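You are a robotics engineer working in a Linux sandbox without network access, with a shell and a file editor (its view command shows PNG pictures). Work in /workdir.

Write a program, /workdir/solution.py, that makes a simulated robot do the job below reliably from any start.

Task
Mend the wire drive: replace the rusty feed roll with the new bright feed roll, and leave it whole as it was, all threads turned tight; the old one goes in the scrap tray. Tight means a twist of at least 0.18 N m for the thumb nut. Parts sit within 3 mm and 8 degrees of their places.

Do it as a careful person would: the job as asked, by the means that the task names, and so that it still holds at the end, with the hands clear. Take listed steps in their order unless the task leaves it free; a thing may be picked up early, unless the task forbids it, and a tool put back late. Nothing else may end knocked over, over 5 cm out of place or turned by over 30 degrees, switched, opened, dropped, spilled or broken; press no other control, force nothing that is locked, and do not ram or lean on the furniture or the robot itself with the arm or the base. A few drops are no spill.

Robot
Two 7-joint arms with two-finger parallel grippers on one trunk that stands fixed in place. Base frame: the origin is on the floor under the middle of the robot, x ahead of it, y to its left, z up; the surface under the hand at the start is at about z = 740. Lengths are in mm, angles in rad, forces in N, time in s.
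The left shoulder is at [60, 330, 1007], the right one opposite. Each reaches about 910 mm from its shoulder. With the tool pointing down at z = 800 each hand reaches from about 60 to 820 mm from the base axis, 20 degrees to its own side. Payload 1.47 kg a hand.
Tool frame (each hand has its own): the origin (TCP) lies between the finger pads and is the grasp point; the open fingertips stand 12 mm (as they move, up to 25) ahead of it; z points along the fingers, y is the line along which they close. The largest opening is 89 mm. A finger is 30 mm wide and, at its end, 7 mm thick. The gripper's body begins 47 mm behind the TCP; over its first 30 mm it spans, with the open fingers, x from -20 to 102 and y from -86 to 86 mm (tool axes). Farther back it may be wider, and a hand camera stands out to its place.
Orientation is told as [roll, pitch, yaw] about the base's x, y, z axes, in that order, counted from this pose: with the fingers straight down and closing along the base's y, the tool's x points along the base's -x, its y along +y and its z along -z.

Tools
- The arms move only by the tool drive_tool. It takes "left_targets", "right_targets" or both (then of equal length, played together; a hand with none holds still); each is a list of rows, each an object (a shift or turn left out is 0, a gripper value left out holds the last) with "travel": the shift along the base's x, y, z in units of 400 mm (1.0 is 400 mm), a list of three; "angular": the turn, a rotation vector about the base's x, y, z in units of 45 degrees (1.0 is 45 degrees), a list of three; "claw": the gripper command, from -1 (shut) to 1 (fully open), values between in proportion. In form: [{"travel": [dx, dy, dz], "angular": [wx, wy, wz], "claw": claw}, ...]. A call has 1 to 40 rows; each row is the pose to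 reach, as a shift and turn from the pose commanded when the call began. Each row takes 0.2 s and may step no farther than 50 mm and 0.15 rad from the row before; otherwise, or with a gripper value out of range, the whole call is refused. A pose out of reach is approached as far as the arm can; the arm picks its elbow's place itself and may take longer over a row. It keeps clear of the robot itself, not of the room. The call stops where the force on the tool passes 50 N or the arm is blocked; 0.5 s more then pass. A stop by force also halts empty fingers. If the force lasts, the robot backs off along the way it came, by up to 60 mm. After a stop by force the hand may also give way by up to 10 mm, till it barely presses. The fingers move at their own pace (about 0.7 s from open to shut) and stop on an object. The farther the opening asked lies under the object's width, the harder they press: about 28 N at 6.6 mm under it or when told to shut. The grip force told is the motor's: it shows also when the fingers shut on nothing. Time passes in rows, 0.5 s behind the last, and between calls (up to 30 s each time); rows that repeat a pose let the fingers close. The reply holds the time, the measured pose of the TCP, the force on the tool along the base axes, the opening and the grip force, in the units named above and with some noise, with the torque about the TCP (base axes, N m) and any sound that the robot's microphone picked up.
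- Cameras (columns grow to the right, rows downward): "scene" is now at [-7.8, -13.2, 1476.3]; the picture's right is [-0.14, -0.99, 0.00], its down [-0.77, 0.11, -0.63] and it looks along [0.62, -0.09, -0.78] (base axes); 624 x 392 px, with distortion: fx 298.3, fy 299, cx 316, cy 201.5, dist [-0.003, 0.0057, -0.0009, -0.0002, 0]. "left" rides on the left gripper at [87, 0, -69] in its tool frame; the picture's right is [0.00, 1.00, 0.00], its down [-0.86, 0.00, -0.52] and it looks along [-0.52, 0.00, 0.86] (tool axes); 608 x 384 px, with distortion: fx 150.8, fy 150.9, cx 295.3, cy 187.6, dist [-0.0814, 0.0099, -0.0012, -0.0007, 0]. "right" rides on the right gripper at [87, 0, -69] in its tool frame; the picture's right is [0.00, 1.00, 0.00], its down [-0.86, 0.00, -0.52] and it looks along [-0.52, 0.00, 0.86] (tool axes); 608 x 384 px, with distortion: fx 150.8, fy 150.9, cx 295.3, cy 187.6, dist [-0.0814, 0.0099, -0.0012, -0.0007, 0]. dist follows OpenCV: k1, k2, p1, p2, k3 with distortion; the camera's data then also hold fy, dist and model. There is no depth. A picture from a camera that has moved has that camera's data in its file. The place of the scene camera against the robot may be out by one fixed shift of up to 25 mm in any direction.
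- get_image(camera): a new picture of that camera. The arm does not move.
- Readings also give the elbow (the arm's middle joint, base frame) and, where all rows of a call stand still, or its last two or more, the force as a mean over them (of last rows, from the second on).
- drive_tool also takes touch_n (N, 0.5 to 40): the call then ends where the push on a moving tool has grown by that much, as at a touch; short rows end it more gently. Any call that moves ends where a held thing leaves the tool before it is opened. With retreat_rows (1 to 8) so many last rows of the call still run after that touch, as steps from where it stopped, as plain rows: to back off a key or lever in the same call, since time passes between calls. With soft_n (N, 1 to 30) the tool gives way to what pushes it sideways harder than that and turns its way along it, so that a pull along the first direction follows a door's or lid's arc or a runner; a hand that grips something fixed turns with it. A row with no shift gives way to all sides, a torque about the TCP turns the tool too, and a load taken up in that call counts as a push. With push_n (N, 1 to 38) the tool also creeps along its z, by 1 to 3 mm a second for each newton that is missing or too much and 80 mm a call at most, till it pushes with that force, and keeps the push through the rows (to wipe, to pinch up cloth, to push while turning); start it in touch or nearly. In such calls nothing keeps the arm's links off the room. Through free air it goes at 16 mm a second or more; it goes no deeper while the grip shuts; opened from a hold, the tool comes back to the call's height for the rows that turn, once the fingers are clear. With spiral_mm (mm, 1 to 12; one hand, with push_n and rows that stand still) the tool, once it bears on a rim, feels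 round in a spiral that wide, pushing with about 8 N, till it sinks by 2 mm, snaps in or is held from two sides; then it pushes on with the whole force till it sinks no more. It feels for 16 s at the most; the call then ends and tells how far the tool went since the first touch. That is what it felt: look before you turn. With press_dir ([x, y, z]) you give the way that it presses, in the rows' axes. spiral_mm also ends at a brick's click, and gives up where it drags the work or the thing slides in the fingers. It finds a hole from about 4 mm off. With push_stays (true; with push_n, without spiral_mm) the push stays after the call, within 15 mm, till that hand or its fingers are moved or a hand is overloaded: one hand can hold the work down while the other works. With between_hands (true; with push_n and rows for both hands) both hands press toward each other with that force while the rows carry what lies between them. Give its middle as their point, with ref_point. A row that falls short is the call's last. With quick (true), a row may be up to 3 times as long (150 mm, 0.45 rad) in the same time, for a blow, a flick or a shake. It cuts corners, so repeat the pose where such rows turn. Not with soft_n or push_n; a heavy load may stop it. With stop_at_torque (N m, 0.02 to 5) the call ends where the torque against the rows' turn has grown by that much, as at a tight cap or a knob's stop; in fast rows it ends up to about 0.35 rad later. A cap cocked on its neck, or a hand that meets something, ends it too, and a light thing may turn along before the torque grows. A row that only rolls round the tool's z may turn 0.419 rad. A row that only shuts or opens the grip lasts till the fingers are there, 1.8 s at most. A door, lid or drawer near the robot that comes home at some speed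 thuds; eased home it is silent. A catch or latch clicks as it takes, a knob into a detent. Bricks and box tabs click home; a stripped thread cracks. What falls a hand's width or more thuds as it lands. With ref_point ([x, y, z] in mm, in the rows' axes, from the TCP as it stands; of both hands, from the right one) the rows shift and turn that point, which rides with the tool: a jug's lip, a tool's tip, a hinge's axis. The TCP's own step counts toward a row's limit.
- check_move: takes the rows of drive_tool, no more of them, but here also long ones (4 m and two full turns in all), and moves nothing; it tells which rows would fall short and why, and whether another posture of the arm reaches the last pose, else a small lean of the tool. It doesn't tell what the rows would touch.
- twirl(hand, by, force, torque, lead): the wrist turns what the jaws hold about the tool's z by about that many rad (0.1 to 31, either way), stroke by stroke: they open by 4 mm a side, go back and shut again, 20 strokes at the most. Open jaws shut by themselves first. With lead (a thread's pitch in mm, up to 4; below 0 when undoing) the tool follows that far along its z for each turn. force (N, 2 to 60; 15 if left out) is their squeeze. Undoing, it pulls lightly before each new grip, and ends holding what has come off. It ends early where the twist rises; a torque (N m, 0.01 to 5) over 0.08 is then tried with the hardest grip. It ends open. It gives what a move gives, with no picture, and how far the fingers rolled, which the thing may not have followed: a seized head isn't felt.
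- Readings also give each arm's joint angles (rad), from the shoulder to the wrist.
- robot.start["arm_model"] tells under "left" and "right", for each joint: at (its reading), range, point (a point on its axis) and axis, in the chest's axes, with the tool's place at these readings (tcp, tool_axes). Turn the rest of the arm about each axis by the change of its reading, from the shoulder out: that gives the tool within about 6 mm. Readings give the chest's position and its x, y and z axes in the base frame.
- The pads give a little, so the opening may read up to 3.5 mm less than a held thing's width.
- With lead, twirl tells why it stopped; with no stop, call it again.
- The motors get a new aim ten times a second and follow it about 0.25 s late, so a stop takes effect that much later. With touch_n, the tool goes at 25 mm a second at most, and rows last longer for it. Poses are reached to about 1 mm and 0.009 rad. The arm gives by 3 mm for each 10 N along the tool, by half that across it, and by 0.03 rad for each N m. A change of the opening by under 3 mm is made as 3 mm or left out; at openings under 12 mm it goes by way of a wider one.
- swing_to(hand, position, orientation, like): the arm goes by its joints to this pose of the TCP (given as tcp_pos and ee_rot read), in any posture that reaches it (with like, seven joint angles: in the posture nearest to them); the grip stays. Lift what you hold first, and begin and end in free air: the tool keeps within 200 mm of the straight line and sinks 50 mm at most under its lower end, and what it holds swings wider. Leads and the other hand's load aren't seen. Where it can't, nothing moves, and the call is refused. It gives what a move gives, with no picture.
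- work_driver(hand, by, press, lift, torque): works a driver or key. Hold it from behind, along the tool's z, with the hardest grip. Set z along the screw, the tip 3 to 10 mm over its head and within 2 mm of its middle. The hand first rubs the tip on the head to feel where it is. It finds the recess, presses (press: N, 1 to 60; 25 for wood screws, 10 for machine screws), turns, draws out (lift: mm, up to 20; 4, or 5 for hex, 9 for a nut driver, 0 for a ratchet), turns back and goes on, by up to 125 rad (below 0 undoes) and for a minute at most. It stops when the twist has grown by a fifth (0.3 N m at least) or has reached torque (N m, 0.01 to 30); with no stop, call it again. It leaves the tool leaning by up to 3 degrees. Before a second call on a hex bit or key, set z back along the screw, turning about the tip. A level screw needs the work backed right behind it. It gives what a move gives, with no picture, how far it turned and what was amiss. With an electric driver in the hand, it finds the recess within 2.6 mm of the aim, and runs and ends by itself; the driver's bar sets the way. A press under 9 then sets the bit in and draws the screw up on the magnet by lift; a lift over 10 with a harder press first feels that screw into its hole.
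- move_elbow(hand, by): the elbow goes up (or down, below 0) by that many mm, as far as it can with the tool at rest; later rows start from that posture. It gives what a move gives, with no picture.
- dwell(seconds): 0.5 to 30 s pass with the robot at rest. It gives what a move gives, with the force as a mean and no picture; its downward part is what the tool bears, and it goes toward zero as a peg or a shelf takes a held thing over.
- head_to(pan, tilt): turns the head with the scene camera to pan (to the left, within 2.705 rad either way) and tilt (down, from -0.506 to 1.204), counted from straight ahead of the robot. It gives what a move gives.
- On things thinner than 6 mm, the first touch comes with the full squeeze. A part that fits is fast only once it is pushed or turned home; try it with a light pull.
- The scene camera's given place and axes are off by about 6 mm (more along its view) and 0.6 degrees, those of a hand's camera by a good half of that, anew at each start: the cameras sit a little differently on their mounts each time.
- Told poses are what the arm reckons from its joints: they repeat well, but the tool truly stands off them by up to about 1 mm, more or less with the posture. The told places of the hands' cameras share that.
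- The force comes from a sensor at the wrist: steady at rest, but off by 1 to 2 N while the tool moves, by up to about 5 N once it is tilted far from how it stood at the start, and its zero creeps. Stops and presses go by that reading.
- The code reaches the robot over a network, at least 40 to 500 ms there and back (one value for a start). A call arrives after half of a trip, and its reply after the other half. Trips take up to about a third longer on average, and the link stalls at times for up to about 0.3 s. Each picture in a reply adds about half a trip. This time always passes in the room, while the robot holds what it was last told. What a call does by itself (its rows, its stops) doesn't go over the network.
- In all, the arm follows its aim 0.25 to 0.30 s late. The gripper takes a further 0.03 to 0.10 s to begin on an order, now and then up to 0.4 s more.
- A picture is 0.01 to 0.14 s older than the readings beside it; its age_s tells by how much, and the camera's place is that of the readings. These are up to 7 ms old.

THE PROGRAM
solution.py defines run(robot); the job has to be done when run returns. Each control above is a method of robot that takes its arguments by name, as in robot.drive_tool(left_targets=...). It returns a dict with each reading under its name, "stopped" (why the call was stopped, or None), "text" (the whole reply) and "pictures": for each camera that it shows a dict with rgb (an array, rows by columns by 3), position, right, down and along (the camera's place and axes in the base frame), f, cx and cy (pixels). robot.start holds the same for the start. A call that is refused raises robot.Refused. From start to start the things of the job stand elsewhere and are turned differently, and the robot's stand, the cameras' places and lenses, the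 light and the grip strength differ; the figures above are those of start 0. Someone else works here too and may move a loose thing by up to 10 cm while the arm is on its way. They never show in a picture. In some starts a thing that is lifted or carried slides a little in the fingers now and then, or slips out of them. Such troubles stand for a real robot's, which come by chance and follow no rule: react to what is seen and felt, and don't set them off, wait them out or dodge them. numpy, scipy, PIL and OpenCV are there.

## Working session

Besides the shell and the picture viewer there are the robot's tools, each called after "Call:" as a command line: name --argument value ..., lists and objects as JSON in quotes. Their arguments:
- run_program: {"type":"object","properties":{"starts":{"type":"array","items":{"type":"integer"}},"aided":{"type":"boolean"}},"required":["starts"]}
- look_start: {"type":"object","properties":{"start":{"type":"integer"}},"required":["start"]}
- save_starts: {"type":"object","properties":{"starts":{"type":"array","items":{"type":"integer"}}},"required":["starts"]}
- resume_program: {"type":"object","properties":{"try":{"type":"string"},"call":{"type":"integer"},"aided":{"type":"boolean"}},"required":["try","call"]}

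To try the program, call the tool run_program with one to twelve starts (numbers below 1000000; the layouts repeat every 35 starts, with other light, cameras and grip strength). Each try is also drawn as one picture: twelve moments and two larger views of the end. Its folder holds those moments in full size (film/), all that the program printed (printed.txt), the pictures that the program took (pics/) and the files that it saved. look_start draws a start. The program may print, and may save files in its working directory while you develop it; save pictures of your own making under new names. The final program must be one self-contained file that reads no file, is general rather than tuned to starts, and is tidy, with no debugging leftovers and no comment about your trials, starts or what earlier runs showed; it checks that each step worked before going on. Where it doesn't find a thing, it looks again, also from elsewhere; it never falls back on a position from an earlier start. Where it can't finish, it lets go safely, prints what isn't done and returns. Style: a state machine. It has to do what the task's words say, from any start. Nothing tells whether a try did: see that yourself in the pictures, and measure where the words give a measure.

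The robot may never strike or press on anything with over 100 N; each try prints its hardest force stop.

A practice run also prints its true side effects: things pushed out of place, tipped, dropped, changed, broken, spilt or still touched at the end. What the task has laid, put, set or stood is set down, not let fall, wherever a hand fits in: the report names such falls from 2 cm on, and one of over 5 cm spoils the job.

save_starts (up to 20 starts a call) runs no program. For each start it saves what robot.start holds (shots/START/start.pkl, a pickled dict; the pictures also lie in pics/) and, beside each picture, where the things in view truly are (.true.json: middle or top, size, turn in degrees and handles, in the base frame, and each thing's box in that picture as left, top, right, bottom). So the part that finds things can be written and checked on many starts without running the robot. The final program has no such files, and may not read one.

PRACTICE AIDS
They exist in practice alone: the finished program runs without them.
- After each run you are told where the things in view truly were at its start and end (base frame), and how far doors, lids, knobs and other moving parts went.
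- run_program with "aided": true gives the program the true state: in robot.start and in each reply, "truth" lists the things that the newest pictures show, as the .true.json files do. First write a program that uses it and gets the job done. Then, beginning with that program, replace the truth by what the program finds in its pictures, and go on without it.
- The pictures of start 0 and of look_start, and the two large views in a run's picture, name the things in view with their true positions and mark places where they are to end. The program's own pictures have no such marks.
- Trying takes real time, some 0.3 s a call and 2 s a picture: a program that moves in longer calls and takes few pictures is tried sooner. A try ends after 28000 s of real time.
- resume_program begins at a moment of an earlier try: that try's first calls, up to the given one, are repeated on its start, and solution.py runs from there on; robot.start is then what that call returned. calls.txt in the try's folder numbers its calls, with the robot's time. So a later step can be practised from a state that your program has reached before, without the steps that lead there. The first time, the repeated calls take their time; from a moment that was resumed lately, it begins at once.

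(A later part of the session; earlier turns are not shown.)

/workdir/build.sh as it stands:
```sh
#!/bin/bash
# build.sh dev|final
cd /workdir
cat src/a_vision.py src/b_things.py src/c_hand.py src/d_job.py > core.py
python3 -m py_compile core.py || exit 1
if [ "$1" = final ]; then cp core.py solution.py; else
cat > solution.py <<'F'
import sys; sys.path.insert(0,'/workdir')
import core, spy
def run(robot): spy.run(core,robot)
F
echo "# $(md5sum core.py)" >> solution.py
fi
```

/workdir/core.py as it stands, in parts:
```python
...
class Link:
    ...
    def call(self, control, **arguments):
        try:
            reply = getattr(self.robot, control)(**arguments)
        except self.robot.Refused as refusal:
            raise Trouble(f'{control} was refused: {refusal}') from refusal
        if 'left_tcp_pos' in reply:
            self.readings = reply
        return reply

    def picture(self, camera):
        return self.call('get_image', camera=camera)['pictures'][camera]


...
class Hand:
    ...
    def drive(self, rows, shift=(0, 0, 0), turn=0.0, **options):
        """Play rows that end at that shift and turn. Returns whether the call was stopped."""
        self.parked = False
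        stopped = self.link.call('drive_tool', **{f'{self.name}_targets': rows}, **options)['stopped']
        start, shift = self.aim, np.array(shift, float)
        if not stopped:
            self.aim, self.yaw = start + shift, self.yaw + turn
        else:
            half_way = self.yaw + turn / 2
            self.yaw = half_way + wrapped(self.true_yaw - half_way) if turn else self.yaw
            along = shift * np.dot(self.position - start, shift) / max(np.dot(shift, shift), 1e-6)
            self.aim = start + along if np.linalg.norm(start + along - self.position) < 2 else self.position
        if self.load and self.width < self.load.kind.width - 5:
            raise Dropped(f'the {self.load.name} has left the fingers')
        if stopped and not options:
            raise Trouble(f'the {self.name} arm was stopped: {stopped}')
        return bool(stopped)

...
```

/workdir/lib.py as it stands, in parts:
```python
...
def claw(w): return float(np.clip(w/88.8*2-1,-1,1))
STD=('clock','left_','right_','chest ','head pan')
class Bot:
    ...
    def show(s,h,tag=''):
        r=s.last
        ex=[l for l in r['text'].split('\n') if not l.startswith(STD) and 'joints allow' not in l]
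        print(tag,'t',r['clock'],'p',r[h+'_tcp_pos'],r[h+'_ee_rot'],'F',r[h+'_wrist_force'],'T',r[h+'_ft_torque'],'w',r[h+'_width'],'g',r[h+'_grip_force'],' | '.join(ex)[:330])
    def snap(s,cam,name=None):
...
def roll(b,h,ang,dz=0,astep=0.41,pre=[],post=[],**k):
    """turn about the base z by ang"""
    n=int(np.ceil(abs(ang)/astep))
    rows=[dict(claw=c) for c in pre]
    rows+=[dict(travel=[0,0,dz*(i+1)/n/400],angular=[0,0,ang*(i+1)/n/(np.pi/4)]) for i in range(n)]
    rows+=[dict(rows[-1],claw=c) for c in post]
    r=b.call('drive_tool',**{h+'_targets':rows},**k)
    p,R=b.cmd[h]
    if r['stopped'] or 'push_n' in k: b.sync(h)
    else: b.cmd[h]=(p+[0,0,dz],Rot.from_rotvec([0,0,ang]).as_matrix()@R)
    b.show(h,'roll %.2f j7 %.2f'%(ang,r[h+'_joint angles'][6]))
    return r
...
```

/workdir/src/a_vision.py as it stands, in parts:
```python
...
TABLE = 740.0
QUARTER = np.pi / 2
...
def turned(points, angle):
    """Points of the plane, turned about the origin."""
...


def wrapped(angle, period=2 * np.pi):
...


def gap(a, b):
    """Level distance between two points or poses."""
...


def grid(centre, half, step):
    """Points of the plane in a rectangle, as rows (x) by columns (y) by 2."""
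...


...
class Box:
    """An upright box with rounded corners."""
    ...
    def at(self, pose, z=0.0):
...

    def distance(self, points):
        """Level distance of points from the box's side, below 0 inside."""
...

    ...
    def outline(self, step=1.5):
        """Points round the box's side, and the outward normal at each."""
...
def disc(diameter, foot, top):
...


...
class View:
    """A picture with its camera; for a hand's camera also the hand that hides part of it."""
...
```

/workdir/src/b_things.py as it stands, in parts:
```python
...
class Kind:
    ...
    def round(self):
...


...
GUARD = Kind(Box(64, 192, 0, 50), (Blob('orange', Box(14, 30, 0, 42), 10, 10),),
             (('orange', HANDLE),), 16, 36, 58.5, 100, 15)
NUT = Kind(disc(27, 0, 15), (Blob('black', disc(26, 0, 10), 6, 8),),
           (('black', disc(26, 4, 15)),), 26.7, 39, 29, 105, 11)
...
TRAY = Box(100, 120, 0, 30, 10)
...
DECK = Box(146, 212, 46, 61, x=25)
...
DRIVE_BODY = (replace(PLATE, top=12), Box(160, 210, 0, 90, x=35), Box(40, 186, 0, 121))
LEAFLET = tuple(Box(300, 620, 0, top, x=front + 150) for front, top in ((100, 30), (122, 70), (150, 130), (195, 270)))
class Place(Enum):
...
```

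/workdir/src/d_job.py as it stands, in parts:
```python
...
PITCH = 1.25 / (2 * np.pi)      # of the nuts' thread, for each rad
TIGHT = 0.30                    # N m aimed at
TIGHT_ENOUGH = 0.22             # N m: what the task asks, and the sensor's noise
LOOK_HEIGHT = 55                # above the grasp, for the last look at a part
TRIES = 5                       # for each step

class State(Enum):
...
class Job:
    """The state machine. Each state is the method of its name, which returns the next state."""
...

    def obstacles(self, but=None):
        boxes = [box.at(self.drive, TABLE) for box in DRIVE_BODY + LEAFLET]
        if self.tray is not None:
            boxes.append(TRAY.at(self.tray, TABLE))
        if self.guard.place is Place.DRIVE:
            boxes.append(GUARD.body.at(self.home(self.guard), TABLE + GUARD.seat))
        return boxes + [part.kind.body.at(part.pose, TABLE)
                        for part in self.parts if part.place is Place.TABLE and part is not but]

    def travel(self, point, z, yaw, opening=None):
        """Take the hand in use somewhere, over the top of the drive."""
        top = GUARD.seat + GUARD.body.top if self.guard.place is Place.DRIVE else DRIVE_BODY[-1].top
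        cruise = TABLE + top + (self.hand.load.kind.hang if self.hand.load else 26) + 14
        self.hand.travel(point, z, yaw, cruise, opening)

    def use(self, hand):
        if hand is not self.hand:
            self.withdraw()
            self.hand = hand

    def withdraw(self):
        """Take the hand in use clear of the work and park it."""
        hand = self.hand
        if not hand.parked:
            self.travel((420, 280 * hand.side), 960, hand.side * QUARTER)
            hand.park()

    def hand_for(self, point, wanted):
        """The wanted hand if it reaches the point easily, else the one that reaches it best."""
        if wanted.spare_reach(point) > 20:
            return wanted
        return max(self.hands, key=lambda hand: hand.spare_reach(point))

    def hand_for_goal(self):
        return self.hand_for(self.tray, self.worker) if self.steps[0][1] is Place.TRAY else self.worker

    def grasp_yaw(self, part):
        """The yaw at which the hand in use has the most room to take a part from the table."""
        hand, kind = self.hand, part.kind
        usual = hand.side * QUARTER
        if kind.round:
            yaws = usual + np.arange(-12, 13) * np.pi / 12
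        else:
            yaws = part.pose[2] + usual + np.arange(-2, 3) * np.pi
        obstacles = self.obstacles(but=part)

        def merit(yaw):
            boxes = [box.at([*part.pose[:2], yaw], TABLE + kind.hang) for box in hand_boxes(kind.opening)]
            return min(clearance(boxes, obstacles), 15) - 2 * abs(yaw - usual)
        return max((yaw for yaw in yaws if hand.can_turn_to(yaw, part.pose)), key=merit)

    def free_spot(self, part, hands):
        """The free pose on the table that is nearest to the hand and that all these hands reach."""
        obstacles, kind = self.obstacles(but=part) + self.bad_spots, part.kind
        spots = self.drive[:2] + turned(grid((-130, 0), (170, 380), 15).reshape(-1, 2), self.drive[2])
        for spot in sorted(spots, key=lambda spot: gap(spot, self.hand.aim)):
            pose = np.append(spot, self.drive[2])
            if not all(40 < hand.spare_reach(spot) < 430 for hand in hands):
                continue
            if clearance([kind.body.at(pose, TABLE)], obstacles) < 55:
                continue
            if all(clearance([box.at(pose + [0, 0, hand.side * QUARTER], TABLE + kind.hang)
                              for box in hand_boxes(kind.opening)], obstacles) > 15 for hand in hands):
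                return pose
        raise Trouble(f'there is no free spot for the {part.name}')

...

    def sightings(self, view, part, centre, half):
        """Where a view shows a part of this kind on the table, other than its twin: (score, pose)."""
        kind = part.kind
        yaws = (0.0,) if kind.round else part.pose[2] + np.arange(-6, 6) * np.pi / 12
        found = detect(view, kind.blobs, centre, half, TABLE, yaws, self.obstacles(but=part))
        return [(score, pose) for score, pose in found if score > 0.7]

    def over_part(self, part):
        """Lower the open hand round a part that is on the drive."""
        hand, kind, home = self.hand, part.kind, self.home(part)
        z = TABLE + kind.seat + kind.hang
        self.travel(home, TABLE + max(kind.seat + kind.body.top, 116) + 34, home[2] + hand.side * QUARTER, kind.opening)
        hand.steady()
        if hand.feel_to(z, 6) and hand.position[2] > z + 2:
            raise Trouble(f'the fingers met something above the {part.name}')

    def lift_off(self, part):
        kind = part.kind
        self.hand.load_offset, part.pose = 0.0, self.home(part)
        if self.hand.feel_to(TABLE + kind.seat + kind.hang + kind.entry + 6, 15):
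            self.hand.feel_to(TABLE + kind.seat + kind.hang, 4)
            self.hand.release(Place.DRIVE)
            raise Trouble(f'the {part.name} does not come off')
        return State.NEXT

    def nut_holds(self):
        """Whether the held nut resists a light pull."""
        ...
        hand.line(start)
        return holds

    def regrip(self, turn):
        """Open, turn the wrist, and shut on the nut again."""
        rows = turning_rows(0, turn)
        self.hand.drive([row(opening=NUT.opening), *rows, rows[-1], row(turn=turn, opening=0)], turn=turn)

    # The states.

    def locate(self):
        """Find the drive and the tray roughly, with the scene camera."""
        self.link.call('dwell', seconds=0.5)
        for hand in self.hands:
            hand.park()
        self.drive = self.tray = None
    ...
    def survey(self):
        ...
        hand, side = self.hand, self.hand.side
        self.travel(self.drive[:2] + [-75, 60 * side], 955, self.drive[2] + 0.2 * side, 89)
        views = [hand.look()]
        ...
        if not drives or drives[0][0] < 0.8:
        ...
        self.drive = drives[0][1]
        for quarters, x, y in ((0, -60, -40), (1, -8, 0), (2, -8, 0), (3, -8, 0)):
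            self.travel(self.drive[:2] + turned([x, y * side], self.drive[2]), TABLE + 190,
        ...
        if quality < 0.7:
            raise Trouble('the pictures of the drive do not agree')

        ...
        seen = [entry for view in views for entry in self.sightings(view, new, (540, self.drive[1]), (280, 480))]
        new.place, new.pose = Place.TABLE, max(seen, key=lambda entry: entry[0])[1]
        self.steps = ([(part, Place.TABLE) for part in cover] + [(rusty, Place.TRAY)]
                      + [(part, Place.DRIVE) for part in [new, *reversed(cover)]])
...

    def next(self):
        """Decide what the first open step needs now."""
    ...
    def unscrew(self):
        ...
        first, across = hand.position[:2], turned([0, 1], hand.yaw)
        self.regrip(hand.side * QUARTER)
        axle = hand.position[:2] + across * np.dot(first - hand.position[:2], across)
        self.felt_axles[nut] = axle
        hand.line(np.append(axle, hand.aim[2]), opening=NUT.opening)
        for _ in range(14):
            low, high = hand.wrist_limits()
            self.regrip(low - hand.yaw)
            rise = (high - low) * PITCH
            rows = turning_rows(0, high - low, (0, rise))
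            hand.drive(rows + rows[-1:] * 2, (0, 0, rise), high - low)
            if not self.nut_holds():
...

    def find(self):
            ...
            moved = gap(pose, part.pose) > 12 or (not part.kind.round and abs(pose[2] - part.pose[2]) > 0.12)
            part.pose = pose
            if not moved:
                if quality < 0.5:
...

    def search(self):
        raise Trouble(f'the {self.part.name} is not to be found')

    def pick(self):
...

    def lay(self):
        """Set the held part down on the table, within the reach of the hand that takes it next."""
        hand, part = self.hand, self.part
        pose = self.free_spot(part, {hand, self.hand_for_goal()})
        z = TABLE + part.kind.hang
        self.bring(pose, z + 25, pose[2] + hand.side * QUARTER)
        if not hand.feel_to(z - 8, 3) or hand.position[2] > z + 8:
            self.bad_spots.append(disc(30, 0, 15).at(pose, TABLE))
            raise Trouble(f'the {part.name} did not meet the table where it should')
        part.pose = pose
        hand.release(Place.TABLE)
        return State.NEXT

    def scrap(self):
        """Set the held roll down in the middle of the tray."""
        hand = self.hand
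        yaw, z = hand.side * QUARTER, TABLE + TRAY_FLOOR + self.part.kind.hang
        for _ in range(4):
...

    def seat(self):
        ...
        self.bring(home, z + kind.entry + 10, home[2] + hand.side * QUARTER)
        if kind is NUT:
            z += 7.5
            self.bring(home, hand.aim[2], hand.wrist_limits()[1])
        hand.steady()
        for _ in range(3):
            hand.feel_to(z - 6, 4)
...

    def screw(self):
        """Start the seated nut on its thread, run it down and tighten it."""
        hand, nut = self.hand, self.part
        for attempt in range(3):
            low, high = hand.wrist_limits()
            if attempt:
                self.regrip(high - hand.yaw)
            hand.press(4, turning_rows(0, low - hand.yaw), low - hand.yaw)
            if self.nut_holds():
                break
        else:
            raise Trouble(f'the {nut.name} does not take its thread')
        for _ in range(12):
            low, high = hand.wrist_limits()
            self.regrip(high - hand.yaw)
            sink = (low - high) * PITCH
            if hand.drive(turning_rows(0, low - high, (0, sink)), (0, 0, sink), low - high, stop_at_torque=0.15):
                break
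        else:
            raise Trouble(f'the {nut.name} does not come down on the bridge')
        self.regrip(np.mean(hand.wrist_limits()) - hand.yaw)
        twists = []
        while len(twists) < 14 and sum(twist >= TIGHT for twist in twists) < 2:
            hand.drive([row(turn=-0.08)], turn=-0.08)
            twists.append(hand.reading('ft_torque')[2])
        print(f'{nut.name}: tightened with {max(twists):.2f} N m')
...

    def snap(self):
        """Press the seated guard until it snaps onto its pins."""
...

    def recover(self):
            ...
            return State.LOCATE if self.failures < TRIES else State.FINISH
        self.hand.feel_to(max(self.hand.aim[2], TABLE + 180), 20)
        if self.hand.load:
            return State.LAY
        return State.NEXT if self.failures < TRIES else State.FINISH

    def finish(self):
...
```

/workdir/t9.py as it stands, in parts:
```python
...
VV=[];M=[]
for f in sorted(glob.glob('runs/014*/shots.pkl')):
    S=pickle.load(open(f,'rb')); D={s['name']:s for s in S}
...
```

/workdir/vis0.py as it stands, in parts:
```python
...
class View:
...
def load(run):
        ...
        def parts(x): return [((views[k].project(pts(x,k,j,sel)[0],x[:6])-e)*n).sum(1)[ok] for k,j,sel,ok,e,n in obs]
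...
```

View /workdir/v/m4.png

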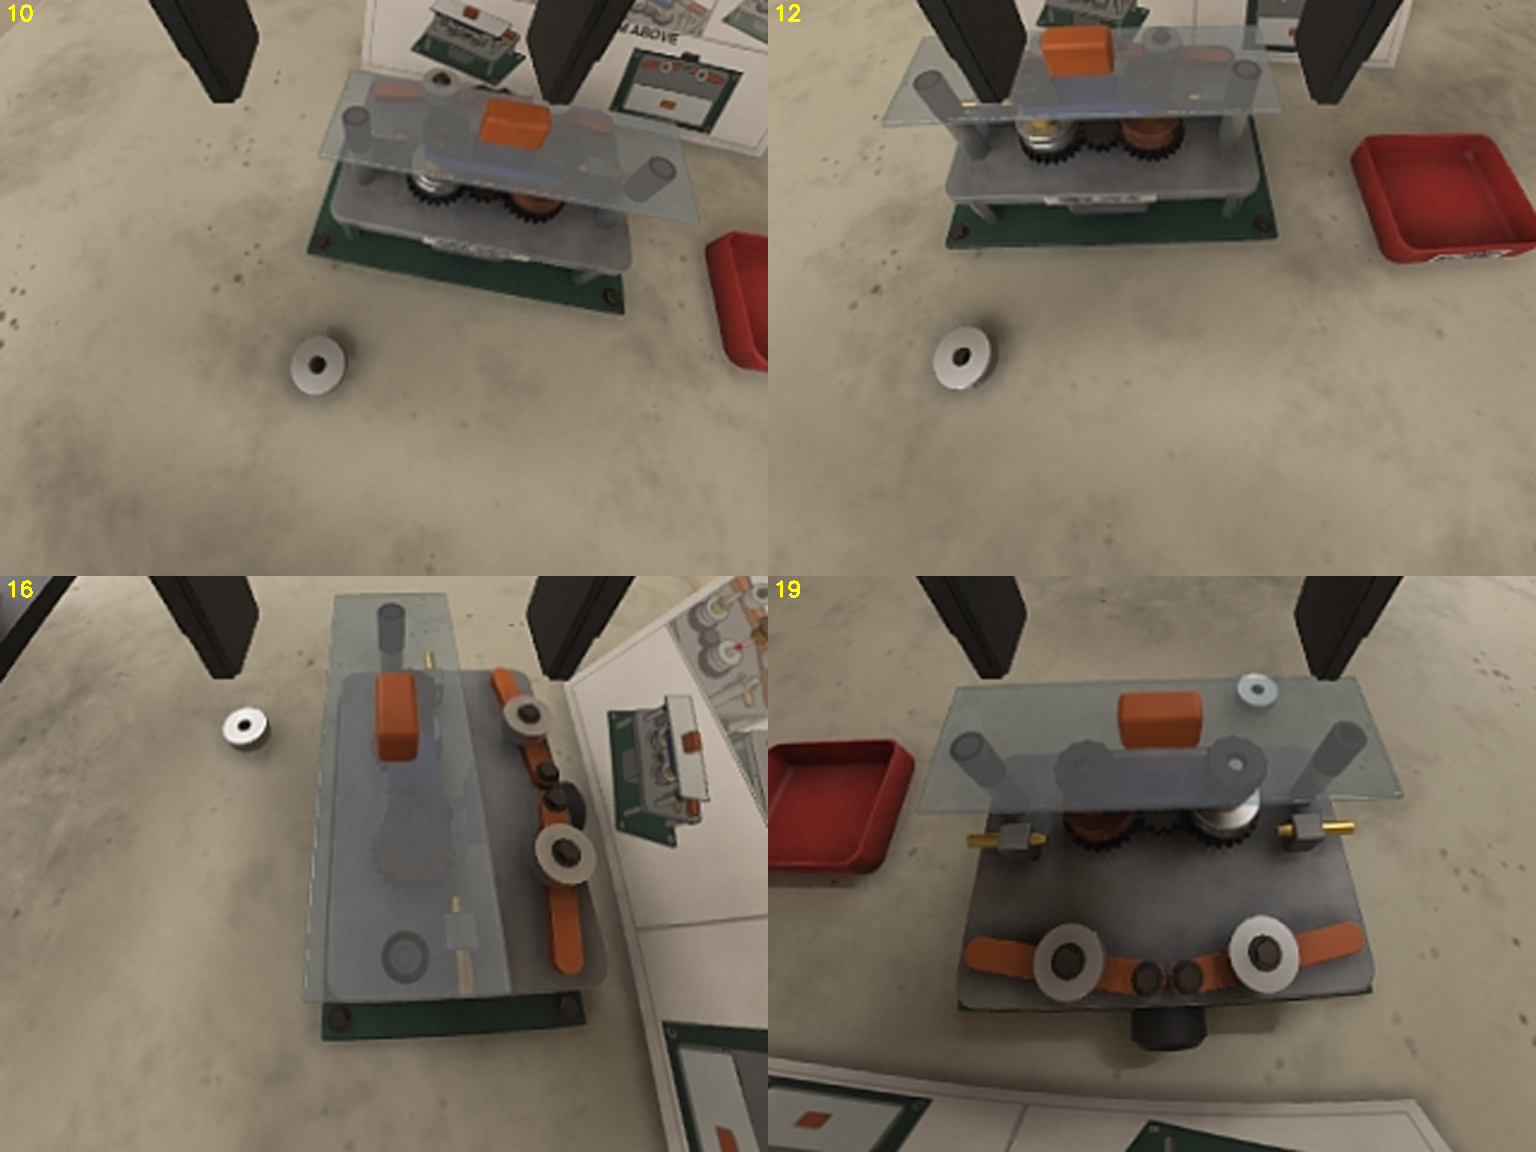

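```bash
cd /workdir && cat > src/c_hand.py <<'E'


# --------------------------------------------------------------------------------------- moving

class Trouble(Exception):
    """A step did not work as it should."""


class Dropped(Trouble):
    """The part has left the fingers."""


class Link:
    """The robot, and its latest readings."""

    def __init__(self, robot):
        self.robot, self.readings = robot, robot.start

    def call(self, control, **arguments):
        try:
            reply = getattr(self.robot, control)(**arguments)
        except self.robot.Refused as refusal:
            raise Trouble(f'{control} was refused: {refusal}') from refusal
        if 'left_tcp_pos' in reply:
            self.readings = reply
        return reply

    def picture(self, camera):
        return self.call('get_image', camera=camera)['pictures'][camera]


def row(shift=(0, 0, 0), turn=0.0, opening=None):
    """A row of drive_tool. The turn is an angle about the vertical, or a rotation vector."""
    angular = turn if np.ndim(turn) else (0, 0, turn)
    entry = {'travel': [float(v) / 400 for v in shift], 'angular': [float(v) / (np.pi / 4) for v in angular]}
    if opening is not None:
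        entry['claw'] = float(np.clip(opening / 44.4 - 1, -1, 1))
    return entry


def turning_rows(turn, rise=0.0):
    """Rows that only roll the tool, as it rises by so much."""
    shares = np.linspace(0, 1, int(abs(turn) / 0.41) + 2)[1:]
    return [row((0, 0, share * rise), share * turn) for share in shares]


def attitude(yaw, lean):
    """The tool's turn from straight down: a yaw, then a lean given as a level rotation vector."""
    return Rotation.from_rotvec([*lean, 0]) * Rotation.from_rotvec([0, 0, yaw])


def hand_boxes(opening):
    """The room that a hand takes, from its TCP, at a yaw of 0."""
    return (Box(32, opening + 28, -26, 300), Box(36, opening + 60, 8, 300), Box(44, opening + 90, 35, 300),
            Box(90, 56, 45, 300, x=-62), disc(120, 75, 300))


def clearance(boxes, obstacles):
    """The least level distance between boxes and those obstacles that reach up to them."""
    least = np.inf
    for box in boxes:
        points = box.outline(8)[0]
        for obstacle in obstacles:
            if obstacle.top > box.foot - 3:
                middle = np.array([obstacle.x, obstacle.y])
                least = min(least, obstacle.distance(points).min(), box.distance(middle))
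    return least


def passing_height(boxes, start, end, obstacles, margin=12):
    """The least height at which boxes pass over all obstacles on the way from one pose to another."""
    poses = np.linspace(start, end, 2 + int(gap(start, end) / 15 + abs(end[2] - start[2]) / 0.15))
    height = -np.inf
    for box in boxes:
        points = box.outline(8)[0]
        swept = np.vstack([turned(points, yaw) + (x, y) for x, y, yaw in poses])
        for obstacle in obstacles:
            if obstacle.distance(swept).min() < margin:
                height = max(height, obstacle.top - box.foot + margin)
    return height


class Hand:
    """One arm. aim, yaw and lean are the pose that its tool was last told."""

    STIFFNESS = 1.6         # N for each mm that the aim lies under the tool
    WRIST_RANGE = 2.7       # the last joint is used this far either way
    POSTURE = [0.0, -0.7, 0.0, 2.3, 0.0, 1.5, -1.5]     # elbow up, all joints far from their ends

    def __init__(self, link, name):
        self.link, self.name = link, name
        self.side = 1 if name == 'left' else -1
        self.shoulder = np.array([60.0, 330.0 * self.side])
        self.mount, self.camera_offsets = np.zeros(6), []
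        self.aim, self.yaw, self.lean = np.zeros(3), 0.0, np.zeros(2)
        self.arrivals = 0           # since the aim was last taken from a reading
        self.parked = False
        self.load = None            # the part in the fingers
        self.load_offset = 0.0      # of that part from the TCP, across the fingers

    def reading(self, key):
        return np.array(self.link.readings[f'{self.name}_{key}'], float)

    @property
    def position(self):
        return self.reading('tcp_pos')

    @property
    def rotation(self):
        return Rotation.from_euler('xyz', self.reading('ee_rot')).as_matrix() @ np.diag([-1.0, 1, -1])

    @property
    def width(self):
        return float(self.reading('width'))

    @property
    def push(self):
        """The upward force on the tool."""
        return self.reading('wrist_force')[2]

    @property
    def camera_offset(self):
        """How far the camera's told place lies off, along the base axes."""
        return np.mean(self.camera_offsets, 0)

    def reach(self, z):
        """How far from the shoulder the tool can stand at a height."""
        return np.interp(z, [766, 874, 920, 940, 1080], [722, 708, 698, 692, 630])

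    def spare_reach(self, point):
        return self.reach(TABLE + 100) - gap(point, self.shoulder)

    def within_reach(self, point, z):
        """The point at a height, drawn toward the shoulder as far as needed."""
        share = min(1, self.reach(z) / gap(point, self.shoulder))
        return np.append(self.shoulder + share * (point[:2] - self.shoulder), z)

    def can_turn_to(self, yaw, point):
        """Whether the wrist has that yaw in its range over a point."""
        bearing = np.arctan2(point[1] - self.shoulder[1], point[0] - self.shoulder[0])
        return abs(self.side * (yaw - bearing) - np.pi) < self.WRIST_RANGE + 0.2

    def wrist_limits(self):
        """The least and the greatest yaw that the wrist allows where it is."""
        middle = self.yaw - self.side * self.reading('joint angles')[6]
        return middle - self.WRIST_RANGE, middle + self.WRIST_RANGE

    def look(self):
        picture = self.link.picture(self.name)
        self.camera_offsets.append(picture['position'] - (self.position + self.rotation @ [87, 0, -69]))
        return View(picture, self)

    def take_reading(self, near_yaw):
        """Take the measured pose as the one last told."""
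        turn = Rotation.from_euler('xyz', self.reading('ee_rot'))
        self.yaw = near_yaw + wrapped(2 * np.arctan2(*turn.as_quat()[2:]) - near_yaw)
        self.lean = (turn * attitude(-self.yaw, (0, 0))).as_rotvec()[:2]
        self.aim, self.arrivals = self.position, 1

    def park(self):
        """Swing up and aside, out of the scene camera's and the other arm's way."""
        if not self.parked:
            self.aim, self.yaw = np.array([330.0, 320.0 * self.side, 1080.0]), self.side * QUARTER
            self.lean, self.arrivals = np.zeros(2), 10
            self.link.call('swing_to', hand=self.name, position=list(self.aim), orientation=[0, 0, self.yaw],
                           like=self.POSTURE)
            if np.linalg.norm(self.position - self.aim) > 10:
                self.take_reading(self.yaw)
                raise Trouble(f'the {self.name} arm did not get to its rest')
            self.parked = True

    def drive(self, rows, shift=(0, 0, 0), turn=0.0, lean=None, **options):
        """Play rows that end at that shift, turn and lean. Returns whether the call was stopped."""
        self.parked = False
        reply = self.link.call('drive_tool', **{f'{self.name}_targets': rows}, **options)
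        stopped, shift = reply['stopped'], np.array(shift, float)
        short = 'out of reach' in reply['text']
        if stopped and 'touch_n' in options and 'on the row' in reply['text'] and not turn:
            self.aim = self.aim + shift * np.dot(self.position - self.aim, shift) / np.dot(shift, shift)
            self.arrivals = min(self.arrivals, 3)
        elif stopped or short:
            self.take_reading(self.yaw + turn / 2)
        else:
            self.aim, self.yaw = self.aim + shift, self.yaw + turn
            self.lean = self.lean if lean is None else lean
        if self.load and self.width < self.load.kind.width - 5:
            raise Dropped(f'the {self.load.name} has left the fingers')
        if short or (stopped and not options):
            raise Trouble(f'the {self.name} arm was stopped: {stopped or "out of reach"}')
        return bool(stopped)

    def line(self, target, yaw=None, opening=None, lean=None, step=45.0, rest=0, **options):
        """Move in a straight line. Returns whether the move was stopped."""
        shift, turn = target - self.aim, 0.0 if yaw is None else yaw - self.yaw
        tip = np.zeros(2) if lean is None else lean - self.lean
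        count = np.ceil(max(np.linalg.norm(shift) / step, np.hypot(turn, np.linalg.norm(tip)) / 0.14, 1))
        undo = attitude(self.yaw, self.lean).inv()
        rows = [row(t * shift, (attitude(self.yaw + t * turn, self.lean + t * tip) * undo).as_rotvec(), opening)
                for t in np.linspace(0, 1, int(min(count, 40 - rest)) + 1)[1:]]
        return self.drive(rows + rows[-1:] * rest, shift, turn, self.lean + tip, **options)

    def go(self, target, yaw=None, opening=None, lean=(0, 0), step=45.0):
        """Move in a straight line through free air, and check that the tool got there."""
        target = np.array(target, float)
        for _ in range(3):
            self.line(target, yaw, opening, np.array(lean, float), step, rest=1)
            miss = self.position - target
            if np.linalg.norm(miss) < 2.5:
                self.arrivals += 1
                self.aim = target + miss / self.arrivals * (self.arrivals < 6)
                return
            self.aim, self.arrivals = self.position, 1
        raise Trouble(f'the {self.name} hand does not get to {target.round()}')

    def roll_to(self, yaw):
        turn = yaw - self.yaw
        if abs(turn) > 1e-3:
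            rows = turning_rows(turn)
            self.drive(rows + rows[-1:], turn=turn)

    def steady(self, point):
        """Take out what is left between the tool and a point that it was sent over."""
        for _ in range(2):
            miss = np.append(self.position[:2] - point[:2], 0)
            if np.linalg.norm(miss) > 0.8:
                self.line(self.aim - 0.7 * miss, rest=1)

    def feel_to(self, z, force):
        """Go slowly up or down to a height. Returns whether something met with that force stopped it."""
        return abs(z - self.aim[2]) > 0.5 and self.line(np.append(self.aim[:2], z), step=4, touch_n=force)

    def grip(self, opening):
        self.drive([row(opening=opening)])

    def grasp(self, part):
        self.grip(0)
        if abs(self.width - part.kind.width) > 3:
            width = self.width
            self.grip(part.kind.opening)
            raise Trouble(f'the fingers shut to {width} mm on the {part.name}')
        self.load, part.place = part, Place.HAND

    def release(self, place):
        part, self.load = self.load, None
        part.place = place
        self.grip(part.kind.opening)

    def press(self, force, rows=None, turn=0.0, **options):
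        """Push down with a force, standing still or through rows, then take the push off again.

        Returns the reply's text.
        """
        idle = self.push
        self.drive(rows or [row()] * 3, turn=turn, push_n=force, **options)
        report = self.link.readings['text']
        for _ in range(4):
            self.aim = self.position
            if self.push - idle < 1.5:
                break
            self.line(self.aim + [0, 0, (self.push - idle) / self.STIFFNESS], rest=2)
        self.aim, self.arrivals = self.position, 1
        return report
E
python3 - <<'E'
import re
p='/workdir/src/d_job.py'; s=open(p).read()
def sub(a,b,new):
    global s
    i=s.index(a); j=s.index(b,i); s=s[:i]+new+s[j:]
sub("    def obstacles(self, but=None):","    def use(self",'''    def obstacles(self, but=None):
        """All that stands on the table in front of the leaflet."""
        boxes = [box.at(self.drive, TABLE) for box in DRIVE_BODY] + [TRAY.at(self.tray, TABLE)]
        if self.guard.place is Place.DRIVE:
            boxes.append(GUARD.body.at(self.home(self.guard), TABLE + GUARD.seat))
        return boxes + [part.kind.body.at(part.pose, TABLE)
                        for part in self.parts if part.place is Place.TABLE and part is not but]

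    def surroundings(self, but=None):
        return self.obstacles(but) + [box.at(self.drive, TABLE) for box in LEAFLET]

    def travel(self, point, z, yaw, opening=None):
        """Take the hand in use over all that is in its way to a point, and there to a height.

        A load is kept low. The wrist turns at the end that is farther from the leaflet.
        """
        hand, point = self.hand, np.array(point[:2], float)
        start, end = np.append(hand.aim[:2], hand.yaw), np.append(point, yaw)
        if gap(start, end) > 15 or abs(yaw - hand.yaw) > 0.2:
            boxes, cruise = hand_boxes(max(hand.width, opening or 0)), TABLE + 85
            if hand.load:
                boxes += (hand.load.kind.body.at([0, 0, QUARTER], -hand.load.kind.hang),)
                cruise = TABLE + hand.load.kind.hang + 25
            on_the_way = np.clip(yaw - hand.yaw, *np.array([-0.14, 0.14]) * (2 + gap(start, end) / 45))
            legs = [start, start, end, end]
            if start[0] < end[0]:
                legs[1] = np.append(start[:2], yaw - on_the_way)
            else:
                legs[2] = np.append(point, hand.yaw + on_the_way)
            obstacles = self.obstacles()
            cruise = max(cruise, *(passing_height(boxes, a, b, obstacles) for a, b in zip(legs, legs[1:])))
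            if hand.aim[2] < cruise - 3 or hand.lean.any() or (hand.load and hand.aim[2] > max(cruise, z) + 15):
                hand.go(hand.within_reach(start, cruise if hand.load else max(cruise, hand.aim[2])))
            hand.roll_to(legs[1][2])
            hand.go(hand.within_reach(end, cruise if hand.load else max(cruise, z)), legs[2][2], opening,
                    step=30 if hand.load else 45)
            hand.roll_to(yaw)
        if np.linalg.norm(np.append(point, z) - hand.aim) > 0.5 or abs(yaw - hand.yaw) > 1e-3 \\
                or (opening and abs(opening - hand.width) > 3):
            hand.go(np.append(point, z), yaw, opening)

''')
s=s.replace("obstacles = self.obstacles(but=part)\n\n        def merit","obstacles = self.surroundings(but=part)\n\n        def merit")
s=s.replace("TABLE, yaws, self.obstacles(but=part))","TABLE, yaws, self.surroundings(but=part))")
sub("    def free_spot(","    def sightings(",'''    def free_spot(self, part, hands, yaw):
        """The free pose in front of the drive that is nearest to the hand and that all these hands reach."""
        obstacles, kind = self.obstacles(but=part) + self.bad_spots, part.kind
        spots = self.drive[:2] + turned(grid((-230, 0), (120, 380), 15).reshape(-1, 2), self.drive[2])
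        yaws = {yaw, *(self.drive[2] + hand.side * QUARTER for hand in hands)}
        for spot in sorted(spots, key=lambda spot: gap(spot, self.hand.aim)):
            pose = np.append(spot, self.drive[2])
            if not all(30 < hand.spare_reach(spot) < 430 for hand in hands):
                continue
            if clearance([kind.body.at(pose, TABLE)], obstacles) < 55:
                continue
            if clearance([box.at([*spot, yaw], TABLE + kind.hang)
                          for box in hand_boxes(kind.opening) for yaw in yaws], obstacles) > 15:
                return pose
        raise Trouble(f'there is no free spot for the {part.name}')

    def bring(self, pose, z, yaw):
        """Take the held part's middle over a pose; it passes to and from the drive by its front."""
        hand, deck = self.hand, DECK.at(self.drive)
        point = pose[:2] - turned([hand.load_offset, 0], yaw)
        leaving, entering = deck.distance(hand.aim) < 0, deck.distance(point) < 0
        if leaving != entering:
            porch = self.drive[:2] + turned([PORCH, hand.load.home[1]], self.drive[2])
            self.travel(porch, hand.aim[2] if leaving else z, hand.yaw if leaving else yaw)
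        self.travel(point, z, yaw)

''')
sub("    def over_part(","    def lift_off(",'''    def over_part(self, part):
        """Lower the open hand round a part that is on the drive."""
        hand, kind, home = self.hand, part.kind, self.home(part)
        z = TABLE + kind.seat + kind.hang
        self.travel(home, TABLE + max(kind.seat + kind.body.top, 116) + 34, home[2] + hand.side * QUARTER, kind.opening)
        hand.steady(home)
        if hand.feel_to(z, 6) and hand.position[2] > z + 2:
            raise Trouble(f'the fingers met something above the {part.name}')

''')
sub("    def regrip(","    # The states.",'''    def regrip(self, yaw):
        """Open, turn the wrist to a yaw, and shut on the nut again."""
        hand, nut = self.hand, self.part
        hand.release(Place.DRIVE)
        if hand.lean.any():
            hand.line(hand.aim, lean=np.zeros(2))
        hand.roll_to(yaw)
        hand.grasp(nut)

''')
s=s.replace("self.regrip(hand.side * QUARTER)","self.regrip(hand.yaw + hand.side * QUARTER)")
s=s.replace("""        hand.line(np.append(axle, hand.aim[2]), opening=NUT.opening)
""","""        self.settle_drive()
        hand.line(np.append(axle, hand.aim[2]))
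""")
s=s.replace("""            self.regrip(low - hand.yaw)
            rise = (high - low) * PITCH
            rows = turning_rows(0, high - low, (0, rise))
""","""            self.regrip(low)
            rise = (high - low) * PITCH
            rows = turning_rows(high - low, rise)
""")
s=s.replace("    # The states.",'''    def settle_drive(self):
        """Correct the drive's pose by where its axles have been felt."""
        if len(self.felt_axles) == 2:
            left, right = (self.felt_axles[nut] for nut in self.nuts)
            self.drive = np.append((left + right) / 2, np.arctan2(right[0] - left[0], left[1] - right[1]))

    def tighten(self):
        """Turn the held nut on in small steps while its twist grows. Returns the greatest twist."""
        hand, twists = self.hand, []
        self.regrip(np.mean(hand.wrist_limits()))
        idle = hand.reading('ft_torque')[2]
        while len(twists) < 14 and sum(twist >= TIGHT for twist in twists) < 2:
            hand.drive([row(turn=-0.08)], turn=-0.08)
            twists.append(hand.reading('ft_torque')[2] - idle)
        return max(twists)

    # The states.''')
s=s.replace("""        new.place, new.pose = Place.TABLE, max(seen, key=lambda entry: entry[0])[1]
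""","""        new.place, new.pose = Place.TABLE, max(seen, key=lambda entry: entry[0])[1]
""")
s=s.replace("self.travel(self.drive[:2] + [-75, 60 * side], 955, self.drive[2] + 0.2 * side, 89)","self.travel(self.drive[:2] + [-75, 60 * side], 955, self.drive[2] + 0.3 * side, 89)")
s=s.replace("for quarters, x, y in ((0, -60, -40),","for quarters, x, y in ((0.1, -60, -40),")
s=s.replace("""            part.pose = pose
            if not moved:""","""            if gap(pose, part.pose) > 1.5 or (not part.kind.round and abs(pose[2] - part.pose[2]) > 0.03):
                part.pose = pose
            if not moved:""")
sub("    def lay(self):","    def scrap(",'''    def lay(self):
        """Set the held part down on the table, within the reach of the hand that takes it next."""
        hand, part = self.hand, self.part
        yaw = self.drive[2] + hand.side * QUARTER
        if part.kind.round:
            yaw = np.clip(yaw, hand.yaw - 0.6, hand.yaw + 0.6)
        pose = self.free_spot(part, {hand, self.hand_for_goal()}, yaw)
        z = TABLE + part.kind.hang
        self.bring(pose, z + 25, yaw)
        if not hand.feel_to(z - 8, 3) or hand.position[2] > z + 8:
            self.bad_spots.append(disc(30, 0, 15).at(pose, TABLE))
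            raise Trouble(f'the {part.name} did not meet the table where it should')
        part.pose = np.append(hand.position[:2] + turned([hand.load_offset, 0], yaw), pose[2])
        hand.release(Place.TABLE)
        return State.NEXT

''')
s=s.replace("""        if kind is NUT:
            z += 7.5
            self.bring(home, hand.aim[2], hand.wrist_limits()[1])
        hand.steady()
""","""        if kind is NUT:
            z += 7.5
        hand.steady(home[:2] - turned([hand.load_offset, 0], hand.yaw))
""")
sub("    def screw(self):","    def snap(",'''    def screw(self):
        """Start the seated nut on its thread, run it down and tighten it."""
        hand, nut = self.hand, self.part
        for _ in range(3):
            low, high = hand.wrist_limits()
            hand.roll_to(high)
            hand.press(4, turning_rows(low - high), low - high)
            if self.nut_holds():
                break
        else:
            raise Trouble(f'the {nut.name} does not take its thread')
        hand.line(np.append(self.felt_axles[nut], hand.aim[2]))
        for _ in range(14):
            low, high = hand.wrist_limits()
            self.regrip(high)
            sink = (low - high) * PITCH
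            if hand.drive(turning_rows(low - high, sink), (0, 0, sink), low - high, stop_at_torque=0.15):
                twist = self.tighten()
                if twist >= TIGHT_ENOUGH:
                    print(f'{nut.name}: tightened with {twist:.2f} N m')
                    hand.release(Place.DRIVE)
                    return State.NEXT
        raise Trouble(f'the {nut.name} does not get tight')

''')
s=s.replace("TRIES = 5 ","PORCH = -125                    # x in front of the drive where parts are raised and lowered\nTRIES = 5 ")
s=s.replace("""    def search(self):
        raise""","""    def search(self):
        self.failures = 99
        raise""")
s=s.replace("""        self.hand.feel_to(max(self.hand.aim[2], TABLE + 180), 20)
""","""        self.hand.feel_to(max(self.hand.aim[2], TABLE + 180), 20)
        if self.part.place is Place.TABLE and clearance([self.part.kind.body.at(self.part.pose, TABLE)], self.obstacles(self.part)) < 10:
            self.hand.look()
            return State.FINISH
""")
open(p,'w').write(s)
E
cat > spy.py <<'E'
"""development wrapper: logs every call, keeps readings and truth of each picture"""
import pickle, numpy as np, time, traceback, cv2
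STD=('clock','left_','right_','chest ','head pan')
np.set_printoptions(precision=2,suppress=True,linewidth=200)
class Spy:
    def __init__(s,robot):
        s.r=robot; s.start=robot.start; s.Refused=robot.Refused; s.n=0; s.shots=[]; s.last=robot.start; s.log=open('log.txt','w'); s.job=None; s.state=''; s.hook=None
    def say(s,*a): print(*a,file=s.log,flush=True)
    def __getattr__(s,name):
        def f(**k):
            if s.hook: k=s.hook(name,k) or k
            try: r=getattr(s.r,name)(**k)
            except s.Refused as e:
                s.say('REFUSED',name,e); raise
            s.n+=1
            if name=='get_image':
                h=k['camera']; H=[x for x in s.job.hands if x.name==h]
                s.truth=r.get('truth')
                s.shots.append(dict(n=s.n,cam=h,state=s.state,pic={a:b for a,b in r['pictures'][h].items() if a!='rgb'},png=cv2.imencode('.png',r['pictures'][h]['rgb'])[1],truth=r.get('truth'),read={a:b for a,b in s.last.items() if a not in('pictures','truth')},
                    mount=H[0].mount if H else None,offs=list(H[0].camera_offsets) if H else None,drive=s.job.drive,tray=s.job.tray,part=s.job.steps[0][0].name if s.job.steps else None))
                s.say(s.n,'PIC',h,len(s.shots)-1)
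                if r.get('truth') and s.job.steps:
                    key=s.job.part.name.split()[-1]
                    s.say('     T',[(o['name'][:6],o.get('centre'),o['yaw'],o.get('tilt')) for o in r['truth'] if key in o['name']])
                return r
            if 'left_tcp_pos' in r: s.last=r
            h=k.get('hand') or ('left' if 'left_targets' in k else 'right'); rows=k.get(h+'_targets')
            what=name
            if rows:
                e=rows[-1]; what='%2dr d%s a%.2f%s'%(len(rows),np.round(np.array(e['travel'])*400,1),e['angular'][2]*np.pi/4,' c%.0f'%((e['claw']+1)*44.4) if 'claw' in e else '')
                what+=''.join(' %s=%s'%(a,b) for a,b in k.items() if 'targets' not in a)
            ex=[l for l in r['text'].split('\n') if not l.startswith(STD) and 'joints allow' not in l]
            ex=' | '.join(ex).replace('the force on the tool changed by as much as was asked; the commanded pose now lies on the row\'s line, as far along as the tool got','TOUCH')
            if 'left_tcp_pos' in r: s.say(s.n,h[0].upper(),'t%.0f'%r['clock'],what,'->',r[h+'_tcp_pos'],r[h+'_ee_rot'],'F',r[h+'_wrist_force'],'Tz',r[h+'_ft_torque'][2],'w',r[h+'_width'],'j7 %.1f'%r[h+'_joint angles'][6],ex[:400])
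            return r
        return f
def make(core,robot):
    spy=Spy(robot); job=core.Job(spy); spy.job=job
    core.print=lambda *a: spy.say('>>',*a)
    def wrap(name):
        fn=getattr(job,name)
        def g():
            spy.state=name
            if name!='next': spy.say('##',name.upper(),job.steps[0][0].name if job.steps else '')
            try: out=fn()
            except core.Trouble as e:
                spy.say('!! TROUBLE',e); print('!!',spy.n,name,e); raise
            if name=='survey': spy.say('   drive',job.drive,'mount',job.hand.mount[:3],job.hand.mount[3:]*57.3,'new',job.parts[-1].pose,'rusty',job.parts[-1].home)
            if name=='find': spy.say('   pose',job.part.pose)
            if name=='pick': spy.say('   offset %.2f'%job.hand.load_offset)
            if name=='unscrew': spy.say('   felt',list(job.felt_axles.values()),'drive',job.drive)
            return out
        setattr(job,name,g)
    for st in core.State:
        if st.name!='END': wrap(st.name.lower())
    return spy,job
def run(core,robot,prepare=None):
    spy,job=make(core,robot)
    if prepare: prepare(spy,job)
    try: job.run(); print('left:',len(job.steps))
    except Exception:
        spy.say(traceback.format_exc()); raise
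    finally: pickle.dump(spy.shots,open('shots.pkl','wb'))
E
./build.sh dev && echo ok
```

```text
ok
```

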